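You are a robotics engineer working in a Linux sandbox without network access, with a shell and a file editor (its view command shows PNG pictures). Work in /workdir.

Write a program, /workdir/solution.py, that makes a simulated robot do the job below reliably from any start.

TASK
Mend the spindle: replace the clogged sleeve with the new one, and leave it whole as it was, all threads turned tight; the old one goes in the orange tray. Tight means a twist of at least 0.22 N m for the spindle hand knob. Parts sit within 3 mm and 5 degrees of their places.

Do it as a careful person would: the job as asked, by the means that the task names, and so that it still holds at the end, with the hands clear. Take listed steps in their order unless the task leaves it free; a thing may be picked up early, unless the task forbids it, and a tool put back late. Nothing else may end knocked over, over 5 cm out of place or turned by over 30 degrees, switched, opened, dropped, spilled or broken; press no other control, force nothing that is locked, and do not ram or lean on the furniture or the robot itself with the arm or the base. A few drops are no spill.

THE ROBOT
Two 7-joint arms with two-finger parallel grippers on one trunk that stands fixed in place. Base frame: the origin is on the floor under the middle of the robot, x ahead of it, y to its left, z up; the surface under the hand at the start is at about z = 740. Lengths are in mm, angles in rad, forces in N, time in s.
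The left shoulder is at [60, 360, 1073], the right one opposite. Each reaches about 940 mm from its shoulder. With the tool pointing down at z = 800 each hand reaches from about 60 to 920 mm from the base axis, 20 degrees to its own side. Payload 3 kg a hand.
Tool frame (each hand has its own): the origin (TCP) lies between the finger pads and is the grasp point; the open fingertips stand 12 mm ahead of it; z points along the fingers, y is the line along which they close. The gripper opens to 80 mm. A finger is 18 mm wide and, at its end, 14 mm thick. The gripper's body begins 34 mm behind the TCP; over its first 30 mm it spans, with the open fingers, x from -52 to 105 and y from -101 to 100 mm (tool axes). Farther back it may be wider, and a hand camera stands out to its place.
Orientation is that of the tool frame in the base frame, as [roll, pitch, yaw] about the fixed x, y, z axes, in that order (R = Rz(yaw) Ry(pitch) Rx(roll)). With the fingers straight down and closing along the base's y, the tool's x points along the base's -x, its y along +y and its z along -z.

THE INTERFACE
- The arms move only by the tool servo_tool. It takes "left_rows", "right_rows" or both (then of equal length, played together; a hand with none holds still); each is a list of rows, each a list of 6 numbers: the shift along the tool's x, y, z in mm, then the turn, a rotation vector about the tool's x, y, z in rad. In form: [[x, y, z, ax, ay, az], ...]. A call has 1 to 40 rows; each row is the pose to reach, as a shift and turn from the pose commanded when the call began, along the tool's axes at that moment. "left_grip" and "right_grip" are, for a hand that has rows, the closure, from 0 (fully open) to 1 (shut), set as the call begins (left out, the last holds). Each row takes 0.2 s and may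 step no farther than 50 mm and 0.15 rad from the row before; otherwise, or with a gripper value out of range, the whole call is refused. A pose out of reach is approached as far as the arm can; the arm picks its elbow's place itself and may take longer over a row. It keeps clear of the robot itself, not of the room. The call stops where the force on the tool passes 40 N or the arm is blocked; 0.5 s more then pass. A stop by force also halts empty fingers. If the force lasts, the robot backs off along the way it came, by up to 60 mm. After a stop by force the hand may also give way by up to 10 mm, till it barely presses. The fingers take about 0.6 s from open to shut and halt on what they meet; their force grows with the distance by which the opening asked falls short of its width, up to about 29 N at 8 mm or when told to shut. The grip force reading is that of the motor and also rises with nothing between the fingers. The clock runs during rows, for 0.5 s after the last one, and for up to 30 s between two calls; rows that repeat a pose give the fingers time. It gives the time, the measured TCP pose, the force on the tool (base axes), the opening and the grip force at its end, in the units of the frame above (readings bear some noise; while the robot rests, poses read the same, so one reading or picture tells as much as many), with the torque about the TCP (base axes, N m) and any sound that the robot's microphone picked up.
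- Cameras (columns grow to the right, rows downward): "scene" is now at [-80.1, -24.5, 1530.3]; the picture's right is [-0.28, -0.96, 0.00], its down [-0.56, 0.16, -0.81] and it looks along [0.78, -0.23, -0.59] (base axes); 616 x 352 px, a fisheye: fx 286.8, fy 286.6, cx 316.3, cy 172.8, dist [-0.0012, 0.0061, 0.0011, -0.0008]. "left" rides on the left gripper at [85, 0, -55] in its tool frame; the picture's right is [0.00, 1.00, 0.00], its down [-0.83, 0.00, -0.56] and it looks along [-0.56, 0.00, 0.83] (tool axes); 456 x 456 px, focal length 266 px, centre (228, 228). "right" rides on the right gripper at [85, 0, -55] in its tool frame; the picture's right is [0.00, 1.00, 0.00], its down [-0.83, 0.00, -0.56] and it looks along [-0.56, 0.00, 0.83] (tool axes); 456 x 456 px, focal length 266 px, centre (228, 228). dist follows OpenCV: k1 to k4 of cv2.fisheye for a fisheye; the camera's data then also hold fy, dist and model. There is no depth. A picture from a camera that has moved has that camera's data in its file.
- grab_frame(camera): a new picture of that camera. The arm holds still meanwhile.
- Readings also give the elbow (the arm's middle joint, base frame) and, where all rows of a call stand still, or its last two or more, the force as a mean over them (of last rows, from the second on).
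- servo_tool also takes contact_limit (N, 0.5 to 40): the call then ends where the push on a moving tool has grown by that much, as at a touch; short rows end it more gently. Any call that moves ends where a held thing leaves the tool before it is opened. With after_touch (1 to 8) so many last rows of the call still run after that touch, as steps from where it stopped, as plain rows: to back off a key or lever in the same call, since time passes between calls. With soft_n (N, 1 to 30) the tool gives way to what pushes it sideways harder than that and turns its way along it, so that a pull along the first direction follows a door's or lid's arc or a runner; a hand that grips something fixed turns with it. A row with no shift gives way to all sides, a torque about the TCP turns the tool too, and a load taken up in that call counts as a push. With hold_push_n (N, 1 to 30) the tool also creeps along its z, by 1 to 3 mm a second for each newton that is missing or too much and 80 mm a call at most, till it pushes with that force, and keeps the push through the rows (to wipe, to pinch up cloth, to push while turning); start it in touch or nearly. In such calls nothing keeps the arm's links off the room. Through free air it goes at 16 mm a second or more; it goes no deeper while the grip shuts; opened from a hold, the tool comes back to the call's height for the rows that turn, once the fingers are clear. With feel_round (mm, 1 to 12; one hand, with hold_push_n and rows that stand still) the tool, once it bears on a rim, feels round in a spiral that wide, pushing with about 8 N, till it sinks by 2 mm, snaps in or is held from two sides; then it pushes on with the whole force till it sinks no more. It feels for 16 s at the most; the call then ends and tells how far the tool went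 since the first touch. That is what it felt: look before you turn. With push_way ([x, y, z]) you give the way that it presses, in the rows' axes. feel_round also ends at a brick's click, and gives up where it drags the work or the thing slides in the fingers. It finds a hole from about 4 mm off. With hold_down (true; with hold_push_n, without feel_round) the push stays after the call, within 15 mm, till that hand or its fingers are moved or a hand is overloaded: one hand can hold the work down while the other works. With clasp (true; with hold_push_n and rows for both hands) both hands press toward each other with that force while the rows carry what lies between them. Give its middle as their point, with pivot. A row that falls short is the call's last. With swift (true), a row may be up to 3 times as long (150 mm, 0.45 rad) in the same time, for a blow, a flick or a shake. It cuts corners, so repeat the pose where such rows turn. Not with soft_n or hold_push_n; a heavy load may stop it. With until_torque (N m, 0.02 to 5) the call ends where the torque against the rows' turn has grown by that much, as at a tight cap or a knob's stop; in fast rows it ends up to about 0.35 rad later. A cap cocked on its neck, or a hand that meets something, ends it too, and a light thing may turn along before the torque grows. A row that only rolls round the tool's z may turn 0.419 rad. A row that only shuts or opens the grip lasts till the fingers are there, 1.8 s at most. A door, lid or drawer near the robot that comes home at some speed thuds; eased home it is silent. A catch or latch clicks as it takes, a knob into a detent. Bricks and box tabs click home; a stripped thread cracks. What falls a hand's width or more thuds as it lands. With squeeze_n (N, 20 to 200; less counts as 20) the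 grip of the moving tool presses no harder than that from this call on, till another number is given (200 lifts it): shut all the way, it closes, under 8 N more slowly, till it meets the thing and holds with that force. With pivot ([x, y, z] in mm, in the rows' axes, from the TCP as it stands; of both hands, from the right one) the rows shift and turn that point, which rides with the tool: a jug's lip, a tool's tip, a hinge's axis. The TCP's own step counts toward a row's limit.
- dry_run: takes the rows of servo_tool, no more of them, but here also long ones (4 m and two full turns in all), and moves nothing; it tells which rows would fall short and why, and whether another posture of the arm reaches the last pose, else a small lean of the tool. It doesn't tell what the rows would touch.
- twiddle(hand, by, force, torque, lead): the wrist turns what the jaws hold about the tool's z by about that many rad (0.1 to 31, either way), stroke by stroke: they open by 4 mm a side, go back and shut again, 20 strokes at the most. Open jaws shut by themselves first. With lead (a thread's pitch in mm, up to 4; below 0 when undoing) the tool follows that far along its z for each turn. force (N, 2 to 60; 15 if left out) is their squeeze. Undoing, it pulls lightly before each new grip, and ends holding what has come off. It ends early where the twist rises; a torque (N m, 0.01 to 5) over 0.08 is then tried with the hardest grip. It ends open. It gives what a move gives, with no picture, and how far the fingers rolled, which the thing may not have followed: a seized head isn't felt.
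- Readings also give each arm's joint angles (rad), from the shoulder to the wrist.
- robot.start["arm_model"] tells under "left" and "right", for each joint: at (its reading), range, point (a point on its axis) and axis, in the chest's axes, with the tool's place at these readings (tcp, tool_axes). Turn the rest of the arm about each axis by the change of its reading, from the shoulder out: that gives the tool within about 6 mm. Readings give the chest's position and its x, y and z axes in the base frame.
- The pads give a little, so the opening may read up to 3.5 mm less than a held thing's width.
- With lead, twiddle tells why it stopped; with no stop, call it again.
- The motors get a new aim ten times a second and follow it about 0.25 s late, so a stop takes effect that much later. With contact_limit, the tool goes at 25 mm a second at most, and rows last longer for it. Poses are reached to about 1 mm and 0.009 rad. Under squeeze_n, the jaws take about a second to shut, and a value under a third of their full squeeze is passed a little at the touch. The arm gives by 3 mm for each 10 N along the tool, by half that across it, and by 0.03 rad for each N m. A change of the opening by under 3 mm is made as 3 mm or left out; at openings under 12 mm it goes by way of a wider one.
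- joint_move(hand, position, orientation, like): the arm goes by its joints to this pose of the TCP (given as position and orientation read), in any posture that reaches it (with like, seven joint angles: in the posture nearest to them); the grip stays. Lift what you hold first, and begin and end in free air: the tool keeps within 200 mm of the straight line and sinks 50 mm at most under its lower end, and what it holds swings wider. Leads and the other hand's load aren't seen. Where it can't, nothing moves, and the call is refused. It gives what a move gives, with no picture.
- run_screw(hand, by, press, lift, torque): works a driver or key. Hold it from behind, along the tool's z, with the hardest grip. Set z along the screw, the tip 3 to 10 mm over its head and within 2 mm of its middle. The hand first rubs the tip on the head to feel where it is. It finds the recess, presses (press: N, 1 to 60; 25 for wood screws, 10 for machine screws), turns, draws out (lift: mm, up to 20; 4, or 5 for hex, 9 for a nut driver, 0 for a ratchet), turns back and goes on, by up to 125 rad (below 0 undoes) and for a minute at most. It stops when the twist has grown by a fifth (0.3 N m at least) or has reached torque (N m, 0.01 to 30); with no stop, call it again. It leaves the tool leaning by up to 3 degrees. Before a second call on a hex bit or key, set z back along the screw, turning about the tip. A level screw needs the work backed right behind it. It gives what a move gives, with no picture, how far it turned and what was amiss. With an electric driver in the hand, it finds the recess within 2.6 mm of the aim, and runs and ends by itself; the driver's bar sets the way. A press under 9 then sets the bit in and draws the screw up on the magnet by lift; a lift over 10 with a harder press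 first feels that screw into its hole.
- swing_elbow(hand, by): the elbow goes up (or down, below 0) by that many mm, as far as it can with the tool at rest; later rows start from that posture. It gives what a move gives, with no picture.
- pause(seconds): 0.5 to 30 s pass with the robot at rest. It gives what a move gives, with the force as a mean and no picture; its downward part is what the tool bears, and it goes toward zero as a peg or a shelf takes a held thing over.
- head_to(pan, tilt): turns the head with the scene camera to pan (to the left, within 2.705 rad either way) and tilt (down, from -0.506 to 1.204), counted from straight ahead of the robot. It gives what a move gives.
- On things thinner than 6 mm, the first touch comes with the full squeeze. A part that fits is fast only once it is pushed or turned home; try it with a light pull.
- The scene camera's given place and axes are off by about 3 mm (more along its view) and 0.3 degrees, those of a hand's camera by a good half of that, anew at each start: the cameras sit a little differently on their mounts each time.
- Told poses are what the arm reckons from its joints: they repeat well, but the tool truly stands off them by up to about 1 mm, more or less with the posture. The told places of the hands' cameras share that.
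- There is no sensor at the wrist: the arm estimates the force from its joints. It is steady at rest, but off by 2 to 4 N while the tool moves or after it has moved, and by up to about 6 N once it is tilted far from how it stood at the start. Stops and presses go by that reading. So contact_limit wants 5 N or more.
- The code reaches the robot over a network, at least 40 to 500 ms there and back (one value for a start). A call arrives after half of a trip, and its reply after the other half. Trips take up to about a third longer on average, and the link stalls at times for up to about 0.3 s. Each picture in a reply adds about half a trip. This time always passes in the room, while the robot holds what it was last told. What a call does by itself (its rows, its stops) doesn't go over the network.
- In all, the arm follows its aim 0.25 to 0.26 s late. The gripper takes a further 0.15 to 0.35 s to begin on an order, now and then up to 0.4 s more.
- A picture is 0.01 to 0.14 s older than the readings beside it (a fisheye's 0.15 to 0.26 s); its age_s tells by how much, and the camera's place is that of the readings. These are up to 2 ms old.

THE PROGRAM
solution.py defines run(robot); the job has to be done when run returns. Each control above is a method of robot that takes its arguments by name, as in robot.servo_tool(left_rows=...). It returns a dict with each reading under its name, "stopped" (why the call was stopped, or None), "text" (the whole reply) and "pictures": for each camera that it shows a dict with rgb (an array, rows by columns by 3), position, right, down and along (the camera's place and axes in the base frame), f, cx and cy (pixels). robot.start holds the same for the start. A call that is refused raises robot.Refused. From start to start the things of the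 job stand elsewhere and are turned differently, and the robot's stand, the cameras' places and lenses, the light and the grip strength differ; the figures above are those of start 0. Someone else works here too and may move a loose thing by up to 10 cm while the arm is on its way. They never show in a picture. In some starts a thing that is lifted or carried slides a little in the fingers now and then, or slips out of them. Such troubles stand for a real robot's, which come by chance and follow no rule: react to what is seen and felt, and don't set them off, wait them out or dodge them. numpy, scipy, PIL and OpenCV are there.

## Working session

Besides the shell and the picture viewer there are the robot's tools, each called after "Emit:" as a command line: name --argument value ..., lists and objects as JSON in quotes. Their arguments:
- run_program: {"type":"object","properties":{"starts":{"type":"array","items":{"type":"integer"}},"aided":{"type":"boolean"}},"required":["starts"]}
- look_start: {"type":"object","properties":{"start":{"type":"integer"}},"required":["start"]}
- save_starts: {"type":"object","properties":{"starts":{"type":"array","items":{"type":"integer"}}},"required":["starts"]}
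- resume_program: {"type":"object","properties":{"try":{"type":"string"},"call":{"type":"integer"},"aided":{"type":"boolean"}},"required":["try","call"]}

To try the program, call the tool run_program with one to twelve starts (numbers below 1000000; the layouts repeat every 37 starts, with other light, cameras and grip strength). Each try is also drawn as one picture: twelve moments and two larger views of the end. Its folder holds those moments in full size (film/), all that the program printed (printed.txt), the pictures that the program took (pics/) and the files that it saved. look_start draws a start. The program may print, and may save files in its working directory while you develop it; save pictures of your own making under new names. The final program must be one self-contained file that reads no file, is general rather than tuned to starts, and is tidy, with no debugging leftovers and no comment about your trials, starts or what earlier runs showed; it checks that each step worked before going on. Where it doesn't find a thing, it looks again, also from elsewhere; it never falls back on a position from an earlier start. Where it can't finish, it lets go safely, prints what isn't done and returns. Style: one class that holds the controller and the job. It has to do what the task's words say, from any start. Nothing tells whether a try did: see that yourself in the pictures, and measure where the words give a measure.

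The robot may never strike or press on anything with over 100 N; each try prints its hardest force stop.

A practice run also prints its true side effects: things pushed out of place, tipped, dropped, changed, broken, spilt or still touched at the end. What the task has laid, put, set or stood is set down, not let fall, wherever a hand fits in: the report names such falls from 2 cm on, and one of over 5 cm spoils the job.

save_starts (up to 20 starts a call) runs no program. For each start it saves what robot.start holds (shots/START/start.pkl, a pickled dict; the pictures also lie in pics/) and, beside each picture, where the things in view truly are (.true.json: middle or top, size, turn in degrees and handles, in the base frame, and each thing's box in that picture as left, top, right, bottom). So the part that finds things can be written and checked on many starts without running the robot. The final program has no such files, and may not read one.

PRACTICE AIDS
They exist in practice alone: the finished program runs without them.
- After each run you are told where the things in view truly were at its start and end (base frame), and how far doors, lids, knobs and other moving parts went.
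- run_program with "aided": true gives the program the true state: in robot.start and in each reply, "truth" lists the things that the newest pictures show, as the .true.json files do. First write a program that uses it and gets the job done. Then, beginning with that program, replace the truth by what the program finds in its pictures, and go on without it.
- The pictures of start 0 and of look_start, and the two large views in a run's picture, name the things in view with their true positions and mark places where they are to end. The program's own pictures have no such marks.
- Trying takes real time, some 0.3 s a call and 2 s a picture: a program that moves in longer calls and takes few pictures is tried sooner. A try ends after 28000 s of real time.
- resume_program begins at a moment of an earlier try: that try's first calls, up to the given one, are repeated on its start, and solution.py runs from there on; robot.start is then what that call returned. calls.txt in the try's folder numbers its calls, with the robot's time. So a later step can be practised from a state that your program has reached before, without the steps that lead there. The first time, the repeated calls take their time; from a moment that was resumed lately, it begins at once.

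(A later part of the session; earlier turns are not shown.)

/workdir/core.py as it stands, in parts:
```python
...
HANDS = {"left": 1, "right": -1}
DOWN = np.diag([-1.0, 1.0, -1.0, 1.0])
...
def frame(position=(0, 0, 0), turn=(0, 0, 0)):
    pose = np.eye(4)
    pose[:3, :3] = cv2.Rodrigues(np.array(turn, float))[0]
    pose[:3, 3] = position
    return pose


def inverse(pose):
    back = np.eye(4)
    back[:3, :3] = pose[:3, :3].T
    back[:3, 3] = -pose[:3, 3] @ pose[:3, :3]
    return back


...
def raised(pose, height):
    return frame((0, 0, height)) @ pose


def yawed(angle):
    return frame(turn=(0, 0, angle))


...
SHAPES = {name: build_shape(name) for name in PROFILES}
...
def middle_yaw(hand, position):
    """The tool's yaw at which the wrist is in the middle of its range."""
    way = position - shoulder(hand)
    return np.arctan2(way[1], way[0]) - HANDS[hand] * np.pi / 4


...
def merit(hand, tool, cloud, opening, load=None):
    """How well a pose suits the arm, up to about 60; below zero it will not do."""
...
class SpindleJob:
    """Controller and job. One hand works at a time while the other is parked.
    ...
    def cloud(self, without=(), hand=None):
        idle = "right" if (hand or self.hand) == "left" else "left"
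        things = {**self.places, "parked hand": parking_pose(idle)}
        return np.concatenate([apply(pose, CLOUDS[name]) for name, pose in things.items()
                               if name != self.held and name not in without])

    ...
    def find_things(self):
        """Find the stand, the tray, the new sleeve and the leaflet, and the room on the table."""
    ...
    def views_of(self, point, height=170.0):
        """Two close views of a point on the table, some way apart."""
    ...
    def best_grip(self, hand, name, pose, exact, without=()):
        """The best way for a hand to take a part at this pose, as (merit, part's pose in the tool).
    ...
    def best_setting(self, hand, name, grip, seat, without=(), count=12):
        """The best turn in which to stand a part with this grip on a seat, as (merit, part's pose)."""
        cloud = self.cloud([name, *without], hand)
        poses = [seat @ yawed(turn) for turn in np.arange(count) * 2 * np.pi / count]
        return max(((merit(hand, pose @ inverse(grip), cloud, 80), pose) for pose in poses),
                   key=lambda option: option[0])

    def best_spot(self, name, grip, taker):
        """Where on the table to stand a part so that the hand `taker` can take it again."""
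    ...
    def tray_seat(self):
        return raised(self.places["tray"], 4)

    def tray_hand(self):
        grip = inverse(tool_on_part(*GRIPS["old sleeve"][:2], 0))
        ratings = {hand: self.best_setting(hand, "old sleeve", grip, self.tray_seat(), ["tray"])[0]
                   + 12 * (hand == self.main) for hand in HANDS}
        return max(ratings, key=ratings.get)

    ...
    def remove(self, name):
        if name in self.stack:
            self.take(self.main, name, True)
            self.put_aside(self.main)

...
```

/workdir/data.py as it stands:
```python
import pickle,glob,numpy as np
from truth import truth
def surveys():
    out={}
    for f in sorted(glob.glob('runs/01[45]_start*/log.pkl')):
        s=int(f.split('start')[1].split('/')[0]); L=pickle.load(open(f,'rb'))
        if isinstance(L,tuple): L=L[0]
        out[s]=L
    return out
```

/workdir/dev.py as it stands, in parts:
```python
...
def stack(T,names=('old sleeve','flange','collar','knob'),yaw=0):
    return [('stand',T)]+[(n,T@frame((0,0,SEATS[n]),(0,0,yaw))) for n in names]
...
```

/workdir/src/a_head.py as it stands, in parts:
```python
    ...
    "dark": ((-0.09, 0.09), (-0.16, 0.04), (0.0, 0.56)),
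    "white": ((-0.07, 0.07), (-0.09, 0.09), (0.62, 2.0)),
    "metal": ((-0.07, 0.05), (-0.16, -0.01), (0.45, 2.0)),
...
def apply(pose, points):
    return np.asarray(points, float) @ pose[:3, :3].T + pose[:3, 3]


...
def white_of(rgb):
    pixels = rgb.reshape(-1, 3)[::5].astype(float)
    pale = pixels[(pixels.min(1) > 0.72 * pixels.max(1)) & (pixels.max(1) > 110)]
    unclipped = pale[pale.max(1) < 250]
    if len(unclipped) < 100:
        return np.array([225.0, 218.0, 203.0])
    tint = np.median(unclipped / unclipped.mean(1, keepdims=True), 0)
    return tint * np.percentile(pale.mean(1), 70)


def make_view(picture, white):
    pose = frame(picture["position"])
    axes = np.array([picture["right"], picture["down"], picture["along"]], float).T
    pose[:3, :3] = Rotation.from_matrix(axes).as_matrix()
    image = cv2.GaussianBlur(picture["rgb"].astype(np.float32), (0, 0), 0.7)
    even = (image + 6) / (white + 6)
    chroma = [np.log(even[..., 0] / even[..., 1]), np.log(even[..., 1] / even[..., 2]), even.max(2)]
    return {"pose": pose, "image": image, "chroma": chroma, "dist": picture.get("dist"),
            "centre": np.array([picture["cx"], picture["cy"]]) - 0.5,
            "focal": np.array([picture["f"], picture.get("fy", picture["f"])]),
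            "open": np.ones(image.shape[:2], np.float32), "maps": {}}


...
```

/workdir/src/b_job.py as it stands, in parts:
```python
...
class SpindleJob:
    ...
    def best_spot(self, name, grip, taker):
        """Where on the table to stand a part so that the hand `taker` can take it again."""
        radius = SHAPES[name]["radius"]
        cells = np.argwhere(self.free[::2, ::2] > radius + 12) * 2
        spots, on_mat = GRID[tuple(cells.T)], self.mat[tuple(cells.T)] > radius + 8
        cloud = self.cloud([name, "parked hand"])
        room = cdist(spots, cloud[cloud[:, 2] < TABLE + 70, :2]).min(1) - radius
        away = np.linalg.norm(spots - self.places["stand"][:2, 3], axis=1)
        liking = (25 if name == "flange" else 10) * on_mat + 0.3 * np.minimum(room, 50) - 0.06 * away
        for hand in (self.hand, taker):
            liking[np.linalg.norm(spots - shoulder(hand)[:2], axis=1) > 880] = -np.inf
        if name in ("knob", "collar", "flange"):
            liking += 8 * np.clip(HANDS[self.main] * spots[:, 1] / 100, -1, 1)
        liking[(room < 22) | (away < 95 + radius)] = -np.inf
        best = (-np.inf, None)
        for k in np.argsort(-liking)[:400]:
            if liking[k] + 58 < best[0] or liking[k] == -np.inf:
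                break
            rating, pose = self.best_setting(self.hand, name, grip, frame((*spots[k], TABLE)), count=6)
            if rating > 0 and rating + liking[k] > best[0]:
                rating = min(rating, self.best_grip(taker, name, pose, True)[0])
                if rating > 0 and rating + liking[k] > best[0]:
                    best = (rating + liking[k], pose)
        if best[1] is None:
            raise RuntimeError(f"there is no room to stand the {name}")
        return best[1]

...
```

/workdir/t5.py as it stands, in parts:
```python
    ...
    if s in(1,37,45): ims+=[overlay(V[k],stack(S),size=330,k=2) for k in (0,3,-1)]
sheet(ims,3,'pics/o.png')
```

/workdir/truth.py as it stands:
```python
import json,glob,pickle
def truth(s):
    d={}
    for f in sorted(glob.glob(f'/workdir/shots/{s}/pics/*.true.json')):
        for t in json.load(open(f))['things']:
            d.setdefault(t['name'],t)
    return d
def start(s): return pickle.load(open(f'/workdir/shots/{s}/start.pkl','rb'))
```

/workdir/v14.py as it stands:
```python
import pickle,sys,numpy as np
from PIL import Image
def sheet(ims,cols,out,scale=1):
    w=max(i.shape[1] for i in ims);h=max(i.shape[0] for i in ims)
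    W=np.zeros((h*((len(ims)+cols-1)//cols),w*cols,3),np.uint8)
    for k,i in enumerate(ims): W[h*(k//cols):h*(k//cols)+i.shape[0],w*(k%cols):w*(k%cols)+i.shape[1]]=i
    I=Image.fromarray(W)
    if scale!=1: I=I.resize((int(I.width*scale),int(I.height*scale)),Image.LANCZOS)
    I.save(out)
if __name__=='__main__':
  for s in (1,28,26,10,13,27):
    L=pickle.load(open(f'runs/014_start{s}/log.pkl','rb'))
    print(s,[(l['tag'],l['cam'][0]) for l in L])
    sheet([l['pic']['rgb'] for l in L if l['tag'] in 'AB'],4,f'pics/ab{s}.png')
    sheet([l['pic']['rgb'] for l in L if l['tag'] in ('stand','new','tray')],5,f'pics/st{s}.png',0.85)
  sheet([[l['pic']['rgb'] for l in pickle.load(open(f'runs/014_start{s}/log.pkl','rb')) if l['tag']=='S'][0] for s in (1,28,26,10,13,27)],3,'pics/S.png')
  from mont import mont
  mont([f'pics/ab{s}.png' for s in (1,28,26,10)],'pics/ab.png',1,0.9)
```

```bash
        Returns the knob's height over its seat.
        """
        self.jaws(58)
        angle = SIXTH * np.trunc((twist - self.twist()) / SIXTH + 0.04 * np.sign(twist))
        self.places["knob"] = frame((*self.places["stand"][:2, 3], TABLE + self.foot_height())) @ yawed(
            split_pose(self.hand, self.pose())[5] - np.pi / 2)
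        if angle:
            count = int(abs(angle) / 0.4) + 1
            self.servo([np.array([0, 0, 0, 0, 0, -angle * k / count]) for k in range(1, count + 1)])
        view = self.look()
        self.sight_spindle(view, 3)
        rise = self.sight_seated("knob", view)
        if rise is None:
            raise RuntimeError("the knob is not on the shaft")
        knob = self.places["knob"].copy()
        knob[:2, 3] = self.places["stand"][:2, 3]
        holds = [tool_on_part(*GRIPS["knob"][:2], spin) for spin in np.arange(6) * SIXTH]
        hold = max(holds, key=lambda hold: (knob @ hold)[:3, 0] @ self.pose()[:3, 0])
        self.settle(knob @ hold)
        self.jaws(0)
        if abs(self.reading("grip_width") - GRIPS["knob"][2]) > 3:
            raise RuntimeError("the jaws did not get the knob")
        self.held, self.grip = "knob", inverse(self.pose()) @ knob
        return rise

    def knob_is_free(self):
        """Pull lightly: a knob on its thread holds the hand back."""
        rest, height, load = self.aims[self.hand], self.pose()[2, 3], self.reading("force")[2]
        self.glide(raised(rest, 3.5), 1.8)
        risen, pull = self.pose()[2, 3] - height, load - self.reading("force")[2]
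        free = risen - 0.3 * pull > 1.0
        if not free:
            self.glide(rest, 3.5)
        return free

    def unscrew(self):
        """Undo the held knob till it is off its thread. The first turn presses the stand down."""
        rise = self.regrip_knob(-ROLL_RANGE)
        if rise < 0.7:
            self.tight_height = SEATS["knob"] + rise
            level = self.aims[self.hand][2, 3]
            self.turn_knob(SIXTH, 0.1, hold_push_n=15)
            self.aims[self.hand] = self.pose()
            self.glide(raised(self.pose(), level + PITCH / 6 - self.pose()[2, 3]), 3)
        highest, idle = rise, 0
        for _ in range(20):
            self.turn_knob(ROLL_RANGE - self.twist(), 0.4)
            if rise > 4 and self.knob_is_free():
                self.grip_bias = np.eye(4)
                self.grip_bias = self.sight_load(self.look(at_load=True))[1] @ inverse(self.grip)
                return
            rise = self.regrip_knob(-ROLL_RANGE)
            highest, idle = max(highest, rise), (idle + 1) * (rise < highest + 0.4)
            if idle > 2:
                break
        raise RuntimeError("the knob does not come off")

    def start_thread(self):
        """Set the held knob on the shaft and turn it till its thread has caught."""
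        for attempt in range(5):
            turn = self.bring_over_shaft(ROLL_RANGE)
            self.glide(self.over_shaft(turn, SHAFT_TOP - 3.5), 1.0, contact_limit=6)
            if attempt and self.foot_height() > SHAFT_TOP - 1.2:
                self.feel_in()
            self.turn_knob(-2 * ROLL_RANGE, 0.14, hold_push_n=5)
            self.aims[self.hand] = self.pose()
            self.glide(raised(self.pose(), 0.3 * max(0, self.reading("force")[2])), 2)
            if not self.knob_is_free():
                self.stack.append("knob")
                return
            self.glide(raised(self.aims[self.hand], 20), 5)
        raise RuntimeError("the knob's thread does not catch")

    def tighten(self):
        """Run the knob down its thread and twist it home."""
        lowest, idle = np.inf, 0
        for _ in range(20):
            left = (self.regrip_knob(ROLL_RANGE) + SEATS["knob"] - self.tight_height) / PITCH * 2 * np.pi
            lowest, idle = min(lowest, left), (idle + 1) * (left > lowest - 1.5)
            if idle > 3:
                break
            quick = min(left - 3.5, self.twist() + ROLL_RANGE)
            if quick > 0.3:
                self.turn_knob(-quick, 0.4)
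            while self.twist() + ROLL_RANGE > 0.8:
                if self.turn_knob(0.6 - ROLL_RANGE - self.twist(), 0.07, until_torque=0.4):
                    break
                if self.twist_home():
                    self.let_go(self.pose() @ self.grip)
                    return
        raise RuntimeError("the knob does not get tight")

    def twist_home(self):
        """Turn on in small steps while the twist grows. True once it is well over what is asked."""
        twists = []
        while self.twist() + ROLL_RANGE > 0.05:
            self.turn_knob(-0.04, 0.1, hold_push_n=8)
            twists.append(self.reading("ft_torque")[2])
            if len(twists) >= 4 and np.mean(twists[-4:]) > 0.55:
                return True
            if len(twists) >= 7 and np.mean(twists[-4:]) < 0.25:
                break
        self.aims[self.hand] = self.pose()
        self.glide(raised(self.pose(), 0.3 * max(0, self.reading("force")[2])), 2)
        return False

    # ------------------------------------------------------------ the steps

    def fetch(self, name, hand, exact):
        """Get a loose part into a hand, by way of a better spot if it cannot be taken where it is."""
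        for _ in range(3):
            pose = self.places[name]
            direct = self.best_grip(hand, name, pose, exact)[0]
            rating, helper = max((self.best_grip(other, name, pose, False)[0], other) for other in HANDS)
            if direct > min(25, max(0, rating - 10)):
                break
            self.take(helper, name, False)
            self.put_aside(hand)
        self.take(hand, name, exact)

    def remove(self, name):
        if name in self.stack:
            self.take(self.main, name, True)
            self.put_aside(self.main)

    def scrap(self, name):
        if name in self.stack:
            self.take(self.main, name, True)
            if self.tray_hand() != self.main:
                self.put_aside(self.tray_hand())
        if not self.held and not self.in_tray(name):
            self.fetch(name, self.tray_hand(), False)
        if self.held:
            self.put_in_tray()

    def mount(self, name):
        if name not in self.stack:
            if name == "new sleeve" and not is_standing(self.places[name]) or self.places[name][2, 2] == 2:
                self.search(name)
            self.fetch(name, self.main, True)
            if name == "knob":
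                self.start_thread()
            else:
                self.slip_on()
        if name == "knob":
            self.tighten()

    def recover(self, name):
        raise LookupError("no recovery")

    def run(self):
        steps = [(self.remove, "knob"), (self.remove, "collar"), (self.remove, "flange"),
                 (self.scrap, "old sleeve"), (self.mount, "new sleeve"), (self.mount, "flange"),
                 (self.mount, "collar"), (self.mount, "knob")]
        for self.hand in HANDS:
            self.glide(raised(self.pose(), max(0, 1130 - self.pose()[2, 3])))
            self.glide(parking_pose(self.hand))
        self.find_things()
        self.places["new sleeve"] = raised(self.places["new sleeve"], 11)
        self.calibrate()
        for step, name in steps:
            step(name)
        self.travel(parking_pose(self.hand))


def run(robot):
    SpindleJob(robot).run()
E
python - <<'E'
s=open('a_head.py').read()
s=s.replace('''ROLL_RANGE = 2.65
''','''SLEEVE_STOP = 81.0  # the TCP's lowest height over the table with a sleeve, the palm just off the shaft
ROLL_RANGE = 2.65
''')
s=s.replace('''GRID_STEP = 5.0
''','''# Rounds of places (x, y to the hand's own side, yaw) from which the hands look over the table.
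STATIONS = ([(600, 200, 0.0), (640, 200, np.pi)], [(700, 60, -1.3), (560, 430, 0.3), (520, 60, -2.6)])
GRID_STEP = 5.0
''')
s=s.replace('''def is_inside(''','''def middle_of(name, pose):
    return pose @ frame((0, 0, SHAPES[name]["height"] / 2))


def is_standing(pose):
    """Whether this is the pose of a part that stands upright on the table itself."""
    return pose[2, 2] > 0.99999 and abs(pose[2, 3] - TABLE) < 0.01


def is_inside(''')
open('a_head.py','w').write(s)
E
cat > c_debug.py <<'E'


import pickle as _pk, time as _time, traceback as _tb, functools as _ft
_TN={'stand':'sanding spindle stand','old sleeve':'clogged sleeve','new sleeve':'new sleeve','flange':'top flange','collar':'brass spacing collar','knob':'spindle hand knob','tray':'orange tray','leaflet':'spindle leaflet'}
_LOG=open('log.txt','w'); _D={'n':0,'depth':0,'job':None}; _VIEWS=[]; _CALLS=[]
np.set_printoptions(precision=2,suppress=True,linewidth=250)
def _w(*a): _LOG.write('  '*_D['depth']+' '.join(str(x) for x in a)+'\n'); _LOG.flush()
def _short(x):
    if isinstance(x,np.ndarray) and x.shape==(4,4): return 'T'+str(np.round(x[:3,3],1))+str(np.round(x[:3,2],3))
    if isinstance(x,dict): return 'view'
    if isinstance(x,(tuple,list)): return '('+','.join(_short(y) for y in x[:4])+')'
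    if isinstance(x,(float,np.floating)): return '%.2f'%x
    return str(x)
def _trace(name):
    f=getattr(SpindleJob,name)
    @_ft.wraps(f)
    def g(s,*a,**k):
        _w('>',name,*[_short(x) for x in a],k or ''); _D['depth']+=1
        try: r=f(s,*a,**k)
        except Exception as e:
            _D['depth']-=1; _w('!',name,repr(e)); raise
        _D['depth']-=1
        if r is not None: _w('<',name,_short(r))
        return r
    setattr(SpindleJob,name,g)
for _n in [n for n in vars(SpindleJob) if not n.startswith('_') and n not in ('reading','pose','twist','call','servo','glide','cloud','look','bodies','best_grip','best_setting','tray_seat','over_shaft','foot_height','jaws','use','move_spindle','run','settle','tray_hand')]: _trace(_n)
_call=SpindleJob.call
def _c(s,control,**a):
    _D['job']=s; r=_call(s,control,**a); _D['n']+=1; h=s.hand
    o={k:v for k,v in a.items() if not k.endswith('rows')}; rows=a.get(h+'_rows')
    known=('t:','left_','right_','chest','head pan','left joints','right joints','stops so far','stopped in')
    extra=' | '.join(l[:260] for l in r['text'].split('\n') if l and not l.startswith(known))
    if control!='grab_frame':
        _w('#%d t%.0f'%(_D['n'],r['t']),h[0],control if rows is None else '%dr'%len(rows),o or '',r[h+'_position'],'tw %.2f'%s.twist(),'F',r[h+'_force'],'Tz',r[h+'_ft_torque'][2],'w',r[h+'_grip_width'],('STOP '+r['stopped'][:120]) if r['stopped'] else '',extra)
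    _CALLS.append((_D['n'],h,r[h+'_joint angles'],r[h+'_position'],r[h+'_orientation'],r[h+'_elbow']))
    return r
SpindleJob.call=_c
_look=SpindleJob.look
def _l(s,camera=None,at_load=False):
    v=_look(s,camera,at_load); T={t['name']:t for t in s.now.get('truth',[])}
    msg=''
    for n,tn in _TN.items():
        if tn in T and n in SHAPES and (n in s.places or n==s.held):
            P=s.pose()@s.grip if n==s.held else s.places[n]; hh={'knob':13.5,'stand':60}.get(n,SHAPES[n]['height']/2)
            e=apply(P,[0,0,hh])-T[tn]['centre']
            if np.linalg.norm(e)>2 or n==s.held or T[tn].get('tilt') or n=='stand': msg+=' %s e%s tilt%s yaw%s;'%(n,np.round(e,1),T[tn].get('tilt'),T[tn].get('yaw'))
    _w('#%d look'%_D['n'],camera or s.hand,msg)
    _VIEWS.append(dict(n=_D['n'],cam=camera or s.hand,mount=s.mounts[camera or s.hand],tool=s.pose(),w=float(s.reading('grip_width')),places=dict(s.places),stack=list(s.stack),held=s.held,grip=s.grip,bias=s.grip_bias,truth=T,white=s.whites[camera or s.hand],at_load=at_load))
    return v
SpindleJob.look=_l
_fit=fit_edges
def fit_edges(views,bodies,others,pivot,freedom,*a,**k):
    r=_fit(views,bodies,others,pivot,freedom,*a,**k)
    _w('fit',[b[0] for b in bodies],'q %.2f'%r[0],as_row(inverse(pivot)@r[1]@pivot)*[1,1,1,57.3,57.3,57.3],(as_row(r[2])*[1,1,1,1e3,1e3,1e3]) if a else '')
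    return r
_run=run
def run(robot):
    t0=_time.process_time()
    try: _run(robot)
    except Exception as e:
        _w(_tb.format_exc()); print('FAILED',repr(e)[:200])
    print('cpu %.0f'%(_time.process_time()-t0))
    _pk.dump(dict(views=_VIEWS,calls=_CALLS,model=robot.start.get('arm_model')),open('log.pkl','wb'))
E
cat > ../build.sh <<'E'
#!/bin/bash
cd /workdir
if [ "$1" = final ]; then cat src/a_head.py src/b_job.py > solution.py; else cat src/a_head.py src/b_job.py src/c_debug.py $1 > solution.py; fi
cat src/a_head.py src/b_job.py > core.py
python -m py_compile solution.py && wc -l core.py
E
chmod +x ../build.sh; ../build.sh
```

```text
1398 core.py
```

```bash
cd /workdir && wc -l src/*.py && cat > t8.py <<'E'
import sys,time,numpy as np,cv2
import dev
from core import *
from data import *
from truth import start
from v14 import sheet
class Rb:
    class Refused(Exception): pass
ims=[]
for s,L in surveys().items():
    T={**truth(s%37),**L[4]['truth']}
    r=Rb(); r.start=start(s%37); J=SpindleJob(r); V=dev.views_of(L[:5]); J.survey=lambda st:V
    t0=time.time(); J.find_things(); stand=J.places['stand']
    ratings={hand:min(merit(hand,raised(stand,h)@yawed(middle_yaw(hand,stand[:3,3]))@DOWN,J.cloud(['stand',*J.stack],hand),80) for h in(95,150))+0.02*HANDS[hand]*stand[1,3] for hand in HANDS}
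    J.hand=J.main=max(ratings,key=ratings.get)
    out='%2d %s L%3.0f R%3.0f newerr %s'%(s,J.main[0],ratings['left'],ratings['right'],np.round(J.places['new sleeve'][:2,3]-T['new sleeve']['centre'][:2]))
    J.places['new sleeve']=frame(np.array(T['new sleeve']['centre'])-[0,0,27.5])
    im=np.dstack([(J.free>0)*150,(J.free>0)*150+(J.mat>0)*80,(J.free>0)*150]).astype(np.uint8); im=cv2.resize(im,None,fx=2,fy=2,interpolation=0)
    def dot(p,c,r): cv2.circle(im,(int((p[1]+700)/2.5),int((p[0]-200)/2.5)),r,c,-1)
    for p in J.cloud(): dot(p,(0,0,255),0)
    try:
      for n in('knob','collar','flange','old sleeve'):
        m,g,_=J.best_grip(J.main,n,J.places[n],True,['stand',*J.stack]); J.stack.remove(n); J.held=n
        tk=J.main if n!='old sleeve' else J.tray_hand()
        if n=='old sleeve': out+=' tray%s%3.0f'%(tk[0],J.best_setting(tk,n,g,J.tray_seat(),['tray'])[0])
        if n=='old sleeve' and tk==J.main: J.places.pop(n); continue
        P=J.best_spot(n,g,tk); J.places[n]=P; out+=' | %s %2.0f>%2.0f,%2.0f'%(n[:3],m,merit(J.main,P@inverse(g),J.cloud([n]),80),J.best_grip(tk,n,P,True)[0]); dot(P[:2,3],{'k':(0,0,0),'c':(255,255,0),'f':(255,255,255),'o':(255,128,0)}[n[0]],int(SHAPES[n]['radius']/2.5))
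      J.places.pop('old sleeve',0); n='new sleeve'; J.held=None
      d=J.best_grip(J.main,n,J.places[n],True)[0]; (m,g,_),h=max(((J.best_grip(h,n,J.places[n],False),h) for h in HANDS),key=lambda o:o[0][0])
      out+=' | new direct %2.0f loose %s%2.0f'%(d,h[0],m)
      if not d>min(25,max(0,m-10)):
        J.hand=h; J.held=n; P=J.best_spot(n,g,J.main); out+=' relay %2.0f,%2.0f'%(merit(h,P@inverse(g),J.cloud([n]),80),J.best_grip(J.main,n,P,True)[0]); dot(P[:2,3],(255,0,0),10)
    except RuntimeError as e: out+=' !'+str(e)
    print(out,'%.0fs'%(time.time()-t0)); cv2.putText(im,str(s),(5,20),0,.7,(255,0,255),2); ims.append(im[:380,60:500])
sheet(ims,5,'pics/o.png',0.85)
E
python t8.py
```

```text
  546 src/a_head.py
  852 src/b_job.py
   63 src/c_debug.py
 1461 total
 1 r L-50 R 51 newerr [5. 8.] | kno 50>57,57 | col 50>59,61 | fla 50>29,29 trayl 60 | old 32>58,60 | new direct 61 loose r65 5s
10 r L 64 R 65 newerr [-8. -8.] | kno 64>64,64 | col 64>60,60 | fla 64>60,62 trayr 62 | new direct 44 loose l67 1s
13 r L 64 R 65 newerr [-2. -1.] | kno 64>62,62 | col 64>54,57 | fla 64>59,59 trayl 62 | old 62>48,55 | new direct 62 loose r66 4s
26 l L 58 R-96 newerr [-9. -6.] | kno 55>47,47 | col 56>43,43 | fla 56>64,64 trayl 60 | new direct -38 loose r68 relay 38,40 6s
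27 r L 64 R 65 newerr [-7.  1.] | kno 64>59,59 | col 64>59,59 | fla 64>61,61 trayr 62 | new direct -74 loose l67 relay 64,61 2s
28 l L 52 R-31 newerr [ 5. -2.] | kno 51>64,64 | col 51>43,43 | fla 51>42,42 trayl 61 | new direct -12 loose r66 relay 60,58 5s
37 l L 68 R-78 newerr [-1.  2.] | kno 64>60,60 | col 64>58,58 | fla 64>58,58 trayl 61 | new direct -10 loose r68 relay 54,57 3s
40 r L 55 R 61 newerr [-14.  -8.] | kno 60>61,61 | col 61>60,60 | fla 60>62,63 trayr 62 | new direct -124 loose l66 relay 61,61 2s
42 r L-36 R 67 newerr [ 1. 13.] | kno 64>60,60 | col 64>46,46 | fla 64>34,34 trayl 61 | old 61>55,59 | new direct 62 loose r67 3s
43 l L 62 R 61 newerr [-2.  7.] | kno 61>44,44 | col 61>61,61 | fla 61>31,36 trayl 62 | new direct -45 loose r66 relay 58,61 6s
44 l L 66 R-37 newerr [5. 7.] | kno 64>57,57 | col 64>44,44 | fla 64>38,38 trayl 62 | new direct 57 loose l68 4s
45 l L 66 R 58 newerr [-7. 10.] | kno 64>52,52 | col 64>36,36 | fla 64>36,38 trayl 62 | new direct -10 loose r68 relay 59,42 5s
48 r L-32 R 67 newerr [-4. 14.] | kno 64>52,52 | col 64>60,60 | fla 64>58,58 trayl 62 | old 61>57,59 | new direct 62 loose r67 3s
52 l L 67 R 61 newerr [-8. -6.] | kno 64>63,63 | col 64>60,62 | fla 64>59,59 trayr 62 | old 62>58,59 | new direct 60 loose l66 2s
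60 l L 65 R 57 newerr [-17.   3.] | kno 64>53,53 | col 64>43,43 | fla 64>40,40 trayl 62 | new direct -10 loose r66 relay 43,33 6s
62 l L 68 R-50 newerr [-10.  15.] | kno 64>56,56 | col 64>46,48 | fla 64>57,57 trayl 61 | new direct 46 loose r68 4s
70 r L 52 R 57 newerr [ 7. 12.] | kno 56>63,63 | col 57>59,59 | fla 56>59,60 trayl 61 | old 60>57,59 | new direct 62 loose r67 3s
73 l L 66 R 63 newerr [-5. -5.] | kno 64>63,63 | col 64>59,59 | fla 64>58,58 trayr 62 | old 62>59,60 | new direct 61 loose l68 1s
```

View /workdir/pics/o.png

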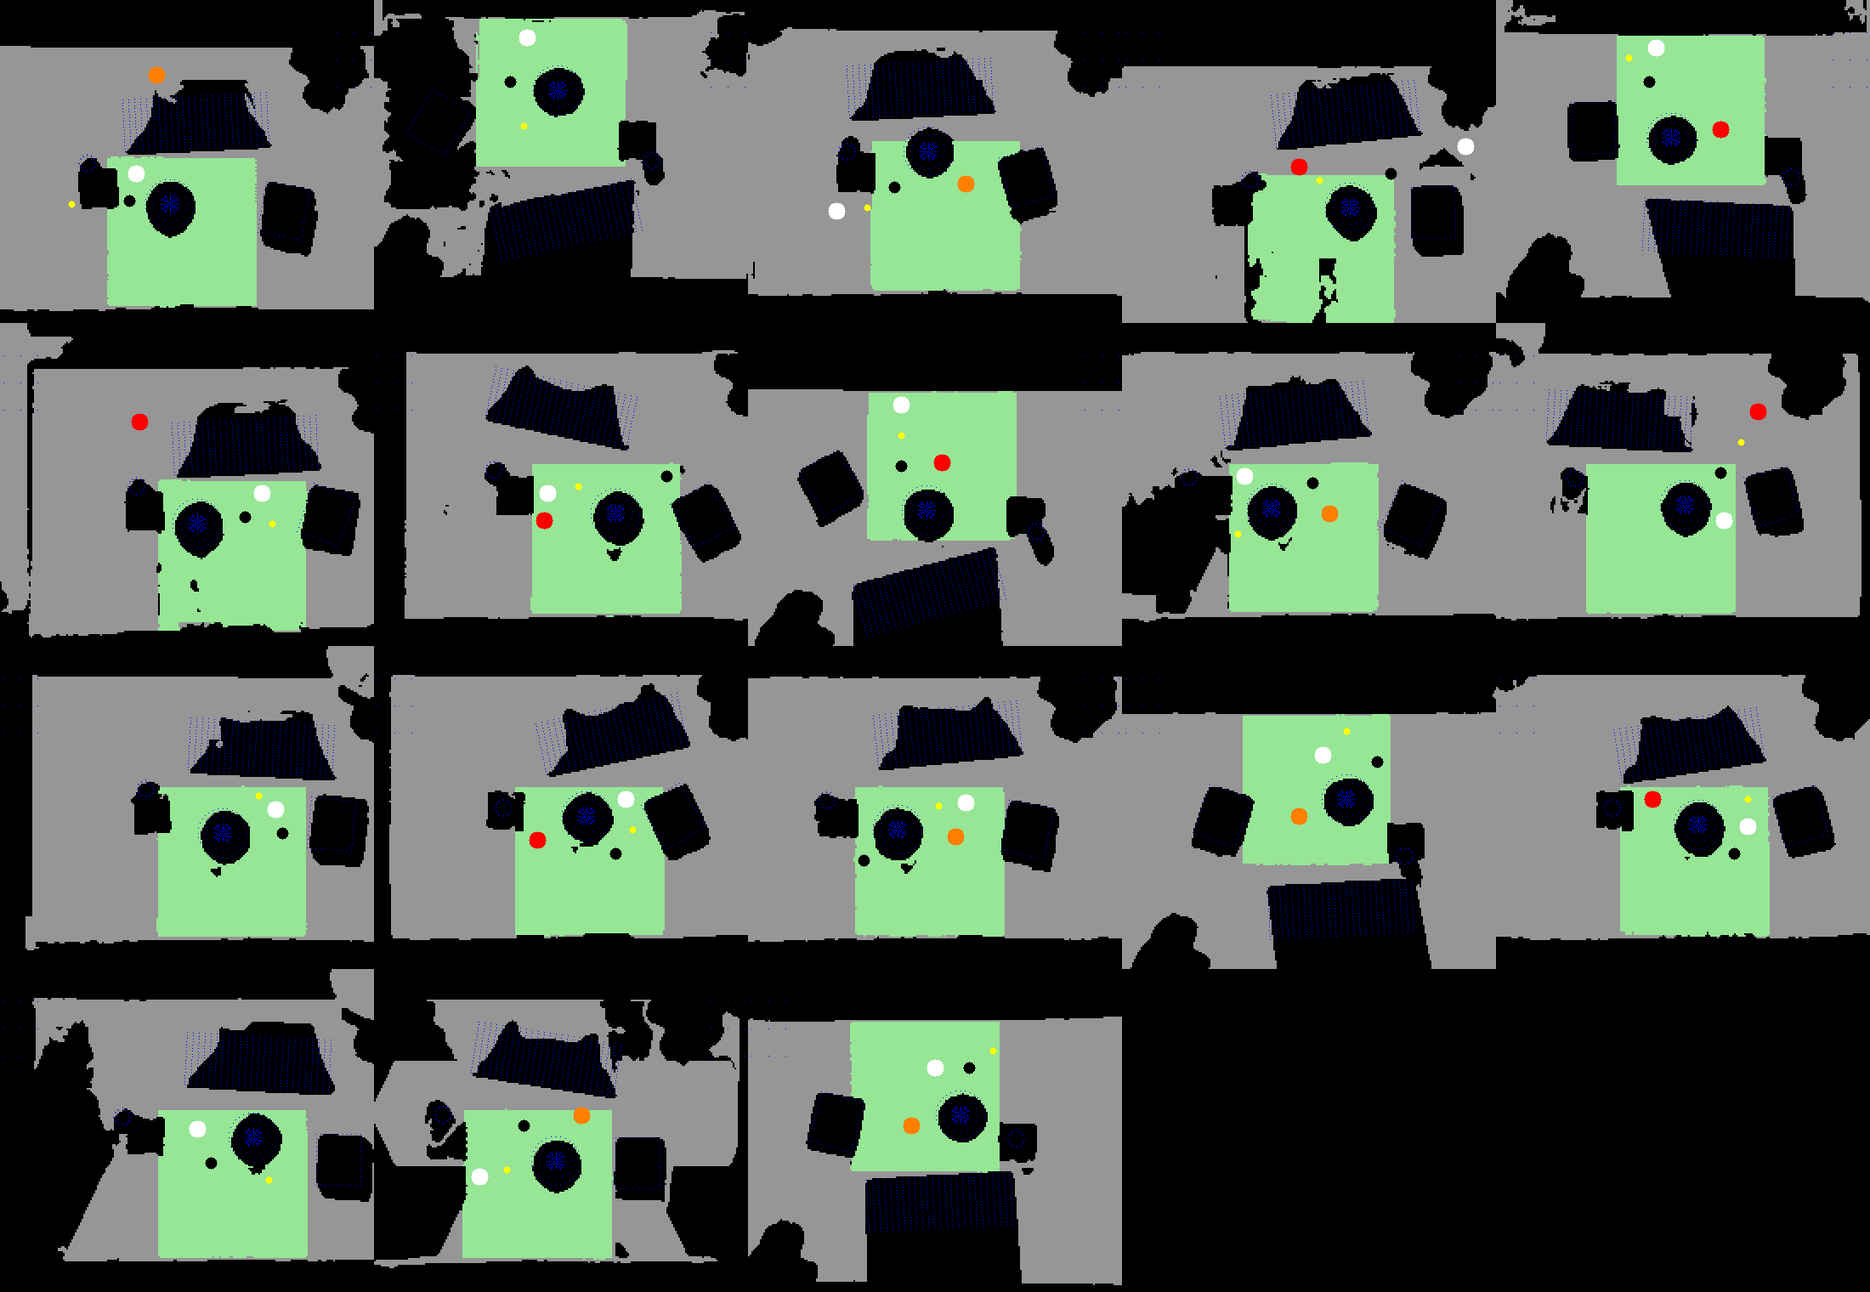

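```bash
cd /workdir && python - <<'E'
s=open('src/a_head.py').read()
s=s.replace('''    unclipped = pale[pale.max(1) < 250]
    if len(unclipped) < 100:
        return np.array([225.0, 218.0, 203.0])
''','''    unclipped = pale[pale.max(1) < 252]
    if len(unclipped) < 100:
        return np.array([225.0, 218.0, 203.0])
    unclipped = unclipped[unclipped.sum(1) >= np.median(unclipped.sum(1))]
''')
s=s.replace('''    even = (image + 6) / (white + 6)
''','''    even = (image + 6) / (white + 6)
    even[(np.median(image, 2) > 245) & (image.min(2) > 205)] = 1.1
''')
s=s.replace('"white": ((-0.07, 0.07), (-0.09, 0.09), (0.62, 2.0))','"white": ((-0.06, 0.08), (-0.06, 0.10), (0.62, 2.0))')
open('src/a_head.py','w').write(s)
s=open('src/b_job.py').read()
s=s.replace("- 0.06 * away","- 0.12 * away")
s=s.replace('''        liking[(room < 22) | (away < 95 + radius)] = -np.inf
''','''        liking[(room < 22) | (away < 95 + radius)] = -np.inf
        if "leaflet" in self.places:
            liking[apply(inverse(self.places["leaflet"]), np.c_[spots, away])[:, 1] > -96] -= 60
''')
open('src/b_job.py','w').write(s)
E
./build.sh; python t8.py | cut -c1-200
```

```text
1402 core.py
 1 r L-50 R 51 newerr [5. 8.] | kno 50>57,57 | col 50>28,28 | fla 50>58,58 trayl 60 | old 32>30,33 | new direct 61 loose r65 5s
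10 r L 64 R 65 newerr [-8. -8.] | kno 64>61,61 | col 64>60,60 | fla 64>60,62 trayr 62 | new direct 44 loose l67 1s
13 r L 64 R 65 newerr [-2. -1.] | kno 64>61,61 | col 64>43,47 | fla 64>24,24 trayl 62 | old 62>48,55 | new direct 62 loose r66 5s
26 l L 58 R-96 newerr [-9. -6.] | kno 55>47,47 | col 56>43,43 | fla 56>61,61 trayl 60 | new direct -38 loose r68 relay 38,40 6s
27 r L 64 R 65 newerr [-7.  1.] | kno 64>63,63 | col 64>58,58 | fla 64>59,60 trayr 62 | new direct -74 loose l67 relay 62,57 3s
28 l L 52 R-31 newerr [ 5. -2.] | kno 51>64,64 | col 51>43,43 | fla 51>42,42 trayl 61 | new direct -12 loose r66 relay 60,58 5s
37 l L 68 R-78 newerr [-406.   12.] | kno 64>62,62 | col 64>47,47 | fla 64>39,39 trayl 61 | new direct -10 loose r68 relay 57,58 4s
40 r L 55 R 61 newerr [-14.  -8.] | kno 60>61,61 | col 61>60,60 | fla 60>58,58 trayr 62 | new direct -124 loose l66 relay 62,60 2s
42 r L-36 R 67 newerr [ 1. 13.] | kno 64>60,60 | col 64>50,50 | fla 64>34,34 trayl 61 | old 61>55,59 | new direct 62 loose r67 3s
43 l L 62 R 61 newerr [-2.  7.] | kno 61>44,44 | col 61>36,36 | fla 61>29,29 trayl 62 | new direct -45 loose r66 relay 42,48 6s
44 l L 66 R-37 newerr [5. 7.] | kno 64>57,57 | col 64>44,44 | fla 64>30,30 trayl 62 | new direct 57 loose l68 4s
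45 l L 66 R 59 newerr [-7. 10.] | kno 64>56,56 | col 64>36,36 | fla 64>36,36 trayl 62 | new direct -10 loose r68 relay 59,41 5s
48 r L-32 R 67 newerr [-4. 14.] | kno 64>52,52 | col 64>60,60 | fla 64>58,58 trayl 62 | old 61>57,59 | new direct 62 loose r67 3s
52 l L 67 R 61 newerr [-8. -6.] | kno 64>63,63 | col 64>61,61 | fla 64>58,58 trayr 62 | old 62>59,59 | new direct 60 loose l66 2s
60 l L 65 R 57 newerr [-17.   3.] | kno 64>53,53 | col 64>44,44 | fla 64>40,40 trayl 62 | new direct -10 loose r66 relay 43,33 6s
62 l L 68 R-50 newerr [-5. 15.] | kno 64>56,56 | col 64>46,47 | fla 64>57,57 trayl 61 | new direct 46 loose r68 4s
70 r L 52 R 57 newerr [ 7. 12.] | kno 56>63,63 | col 57>59,59 | fla 56>63,63 trayl 61 | old 60>57,59 | new direct 62 loose r67 3s
73 l L 66 R 63 newerr [-5. -5.] | kno 64>63,63 | col 64>59,59 | fla 64>58,58 trayr 62 | old 62>61,59 | new direct 61 loose l68 2s
```

Emit:
run_program --starts '[2,1,45,73]' --aided true

```text
start 2: the program ran to its end; ended at 11 s after 6 calls; force stops 0; side effects: none; picture: runs/016_start2/film.png
truly, at the start (base frame, mm): sanding spindle stand middle [592.0, -48.0, 800.0], turned -140.0 degrees; new sleeve middle [674.0, 287.0, 773.0], turned 124.0 degrees; top flange middle [592.0, -48.0, 827.0], turned -140.0 degrees; brass spacing collar middle [592.0, -48.0, 842.0], turned -140.0 degrees; spindle hand knob middle [592.0, -48.0, 863.0], turned -140.0 degrees; clogged sleeve middle [592.0, -48.0, 791.0], turned -140.0 degrees; scrap tray top [604.0, -359.0, 744.0], turned -75.0 degrees; orange tray middle [604.0, -359.0, 757.0], turned -75.0 degrees; sleeve board middle [600.0, 240.0, 745.0], turned -90.0 degrees
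truly, at the end (base frame, mm): sanding spindle stand middle [592.0, -48.0, 800.0], turned -140.0 degrees; new sleeve middle [674.0, 287.0, 773.0], turned 124.0 degrees; top flange middle [592.0, -48.0, 827.0], turned -140.0 degrees; brass spacing collar middle [592.0, -48.0, 842.0], turned -140.0 degrees; spindle hand knob middle [592.0, -48.0, 863.0], turned -140.0 degrees; clogged sleeve middle [592.0, -48.0, 791.0], turned -140.0 degrees; scrap tray top [604.0, -359.0, 744.0], turned -75.0 degrees; spindle leaflet middle [833.0, -135.0, 873.0], turned -87.0 degrees; orange tray middle [604.0, -359.0, 757.0], turned -75.0 degrees
FAILED KeyError('right_joint angles')
cpu 0

start 1: the program ran to its end; ended at 11 s after 6 calls; force stops 0; side effects: none; picture: runs/016_start1/film.png
truly, at the start (base frame, mm): sanding spindle stand middle [801.0, -53.0, 800.0], turned 87.0 degrees; new sleeve middle [680.0, -293.0, 775.0], turned 20.0 degrees; top flange middle [801.0, -53.0, 827.0], turned 87.0 degrees; brass spacing collar middle [801.0, -53.0, 842.0], turned 87.0 degrees; spindle hand knob middle [801.0, -53.0, 863.0], turned 87.0 degrees; clogged sleeve middle [801.0, -53.0, 791.0], turned 87.0 degrees; scrap tray top [817.0, 285.0, 744.0], turned 80.0 degrees; spindle leaflet middle [540.0, 26.0, 873.0], turned 91.0 degrees; sleeve board middle [748.0, -268.0, 745.0], turned 94.0 degrees; blue cloth middle [427.0, 408.0, 759.0], its own corners [[473.0, 361.0, 741.0], [516.0, 432.0, 759.0], [334.0, 451.0, 741.0], [337.0, 307.0, 741.0]], 27% lying open; orange tray middle [817.0, 285.0, 757.0], turned 80.0 degrees
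truly, at the end (base frame, mm): sanding spindle stand middle [801.0, -53.0, 800.0], turned 87.0 degrees; new sleeve middle [680.0, -293.0, 775.0], turned 20.0 degrees; top flange middle [801.0, -53.0, 827.0], turned 87.0 degrees; brass spacing collar middle [801.0, -53.0, 842.0], turned 87.0 degrees; spindle hand knob middle [801.0, -53.0, 863.0], turned 87.0 degrees; clogged sleeve middle [801.0, -53.0, 791.0], turned 87.0 degrees; scrap tray top [817.0, 285.0, 744.0], turned 80.0 degrees; spindle leaflet middle [540.0, 26.0, 873.0], turned 91.0 degrees; blue cloth middle [427.0, 408.0, 759.0], its own corners [[473.0, 361.0, 741.0], [516.0, 432.0, 759.0], [334.0, 451.0, 741.0], [337.0, 307.0, 741.0]], 27% lying open; sleeve board middle [748.0, -268.0, 745.0], turned 94.0 degrees
FAILED KeyError('right_joint angles')
cpu 0

start 45: the program ran to its end; ended at 13 s after 6 calls; force stops 0; side effects: none; picture: runs/016_start45/film.png
truly, at the start (base frame, mm): sanding spindle stand middle [703.0, 72.0, 800.0], turned 74.0 degrees; new sleeve middle [677.0, -170.0, 778.0], turned 89.0 degrees; top flange middle [703.0, 72.0, 827.0], turned 74.0 degrees; brass spacing collar middle [703.0, 72.0, 842.0], turned 74.0 degrees; spindle hand knob middle [703.0, 72.0, 863.0], turned 74.0 degrees; clogged sleeve middle [703.0, 72.0, 791.0], turned 74.0 degrees; scrap tray top [701.0, 329.0, 744.0], turned 114.0 degrees; spindle leaflet middle [436.0, 147.0, 873.0], turned 102.0 degrees; orange tray middle [701.0, 329.0, 757.0], turned 114.0 degrees; blue cloth middle [377.0, 508.0, 759.0], its own corners [[423.0, 461.0, 741.0], [466.0, 532.0, 759.0], [284.0, 551.0, 741.0], [287.0, 407.0, 741.0]], 27% lying open; sleeve board middle [677.0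, -170.0, 745.0], turned 89.0 degrees
truly, at the end (base frame, mm): sanding spindle stand middle [703.0, 72.0, 800.0], turned 74.0 degrees; new sleeve middle [677.0, -170.0, 778.0], turned 89.0 degrees; top flange middle [703.0, 72.0, 827.0], turned 74.0 degrees; brass spacing collar middle [703.0, 72.0, 842.0], turned 74.0 degrees; spindle hand knob middle [703.0, 72.0, 863.0], turned 74.0 degrees; clogged sleeve middle [703.0, 72.0, 791.0], turned 74.0 degrees; scrap tray top [701.0, 329.0, 744.0], turned 114.0 degrees; blue cloth middle [377.0, 508.0, 759.0], its own corners [[423.0, 461.0, 741.0], [466.0, 532.0, 759.0], [284.0, 551.0, 741.0], [287.0, 407.0, 741.0]], 27% lying open; sleeve board middle [677.0, -170.0, 745.0], turned 89.0 degrees
FAILED KeyError('right_joint angles')
cpu 0

start 73: the program ran to its end; ended at 10 s after 6 calls; force stops 0; side effects: none; picture: runs/016_start73/film.png
truly, at the start (base frame, mm): sanding spindle stand middle [630.0, 76.0, 800.0], turned -89.0 degrees; new sleeve middle [700.0, 240.0, 778.0], turned -90.0 degrees; top flange middle [630.0, 76.0, 827.0], turned -89.0 degrees; brass spacing collar middle [630.0, 76.0, 842.0], turned -89.0 degrees; spindle hand knob middle [630.0, 76.0, 863.0], turned -89.0 degrees; clogged sleeve middle [630.0, 76.0, 791.0], turned -89.0 degrees; scrap tray top [645.0, -289.0, 744.0], turned -101.0 degrees; sleeve board middle [700.0, 240.0, 745.0], turned -90.0 degrees; orange tray middle [645.0, -289.0, 757.0], turned -101.0 degrees
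truly, at the end (base frame, mm): sanding spindle stand middle [630.0, 76.0, 800.0], turned -89.0 degrees; new sleeve middle [700.0, 240.0, 778.0], turned -90.0 degrees; top flange middle [630.0, 76.0, 827.0], turned -89.0 degrees; brass spacing collar middle [630.0, 76.0, 842.0], turned -89.0 degrees; spindle hand knob middle [630.0, 76.0, 863.0], turned -89.0 degrees; clogged sleeve middle [630.0, 76.0, 791.0], turned -89.0 degrees; scrap tray top [645.0, -289.0, 744.0], turned -101.0 degrees; orange tray middle [645.0, -289.0, 757.0], turned -101.0 degrees
FAILED KeyError('right_joint angles')
cpu 0
```

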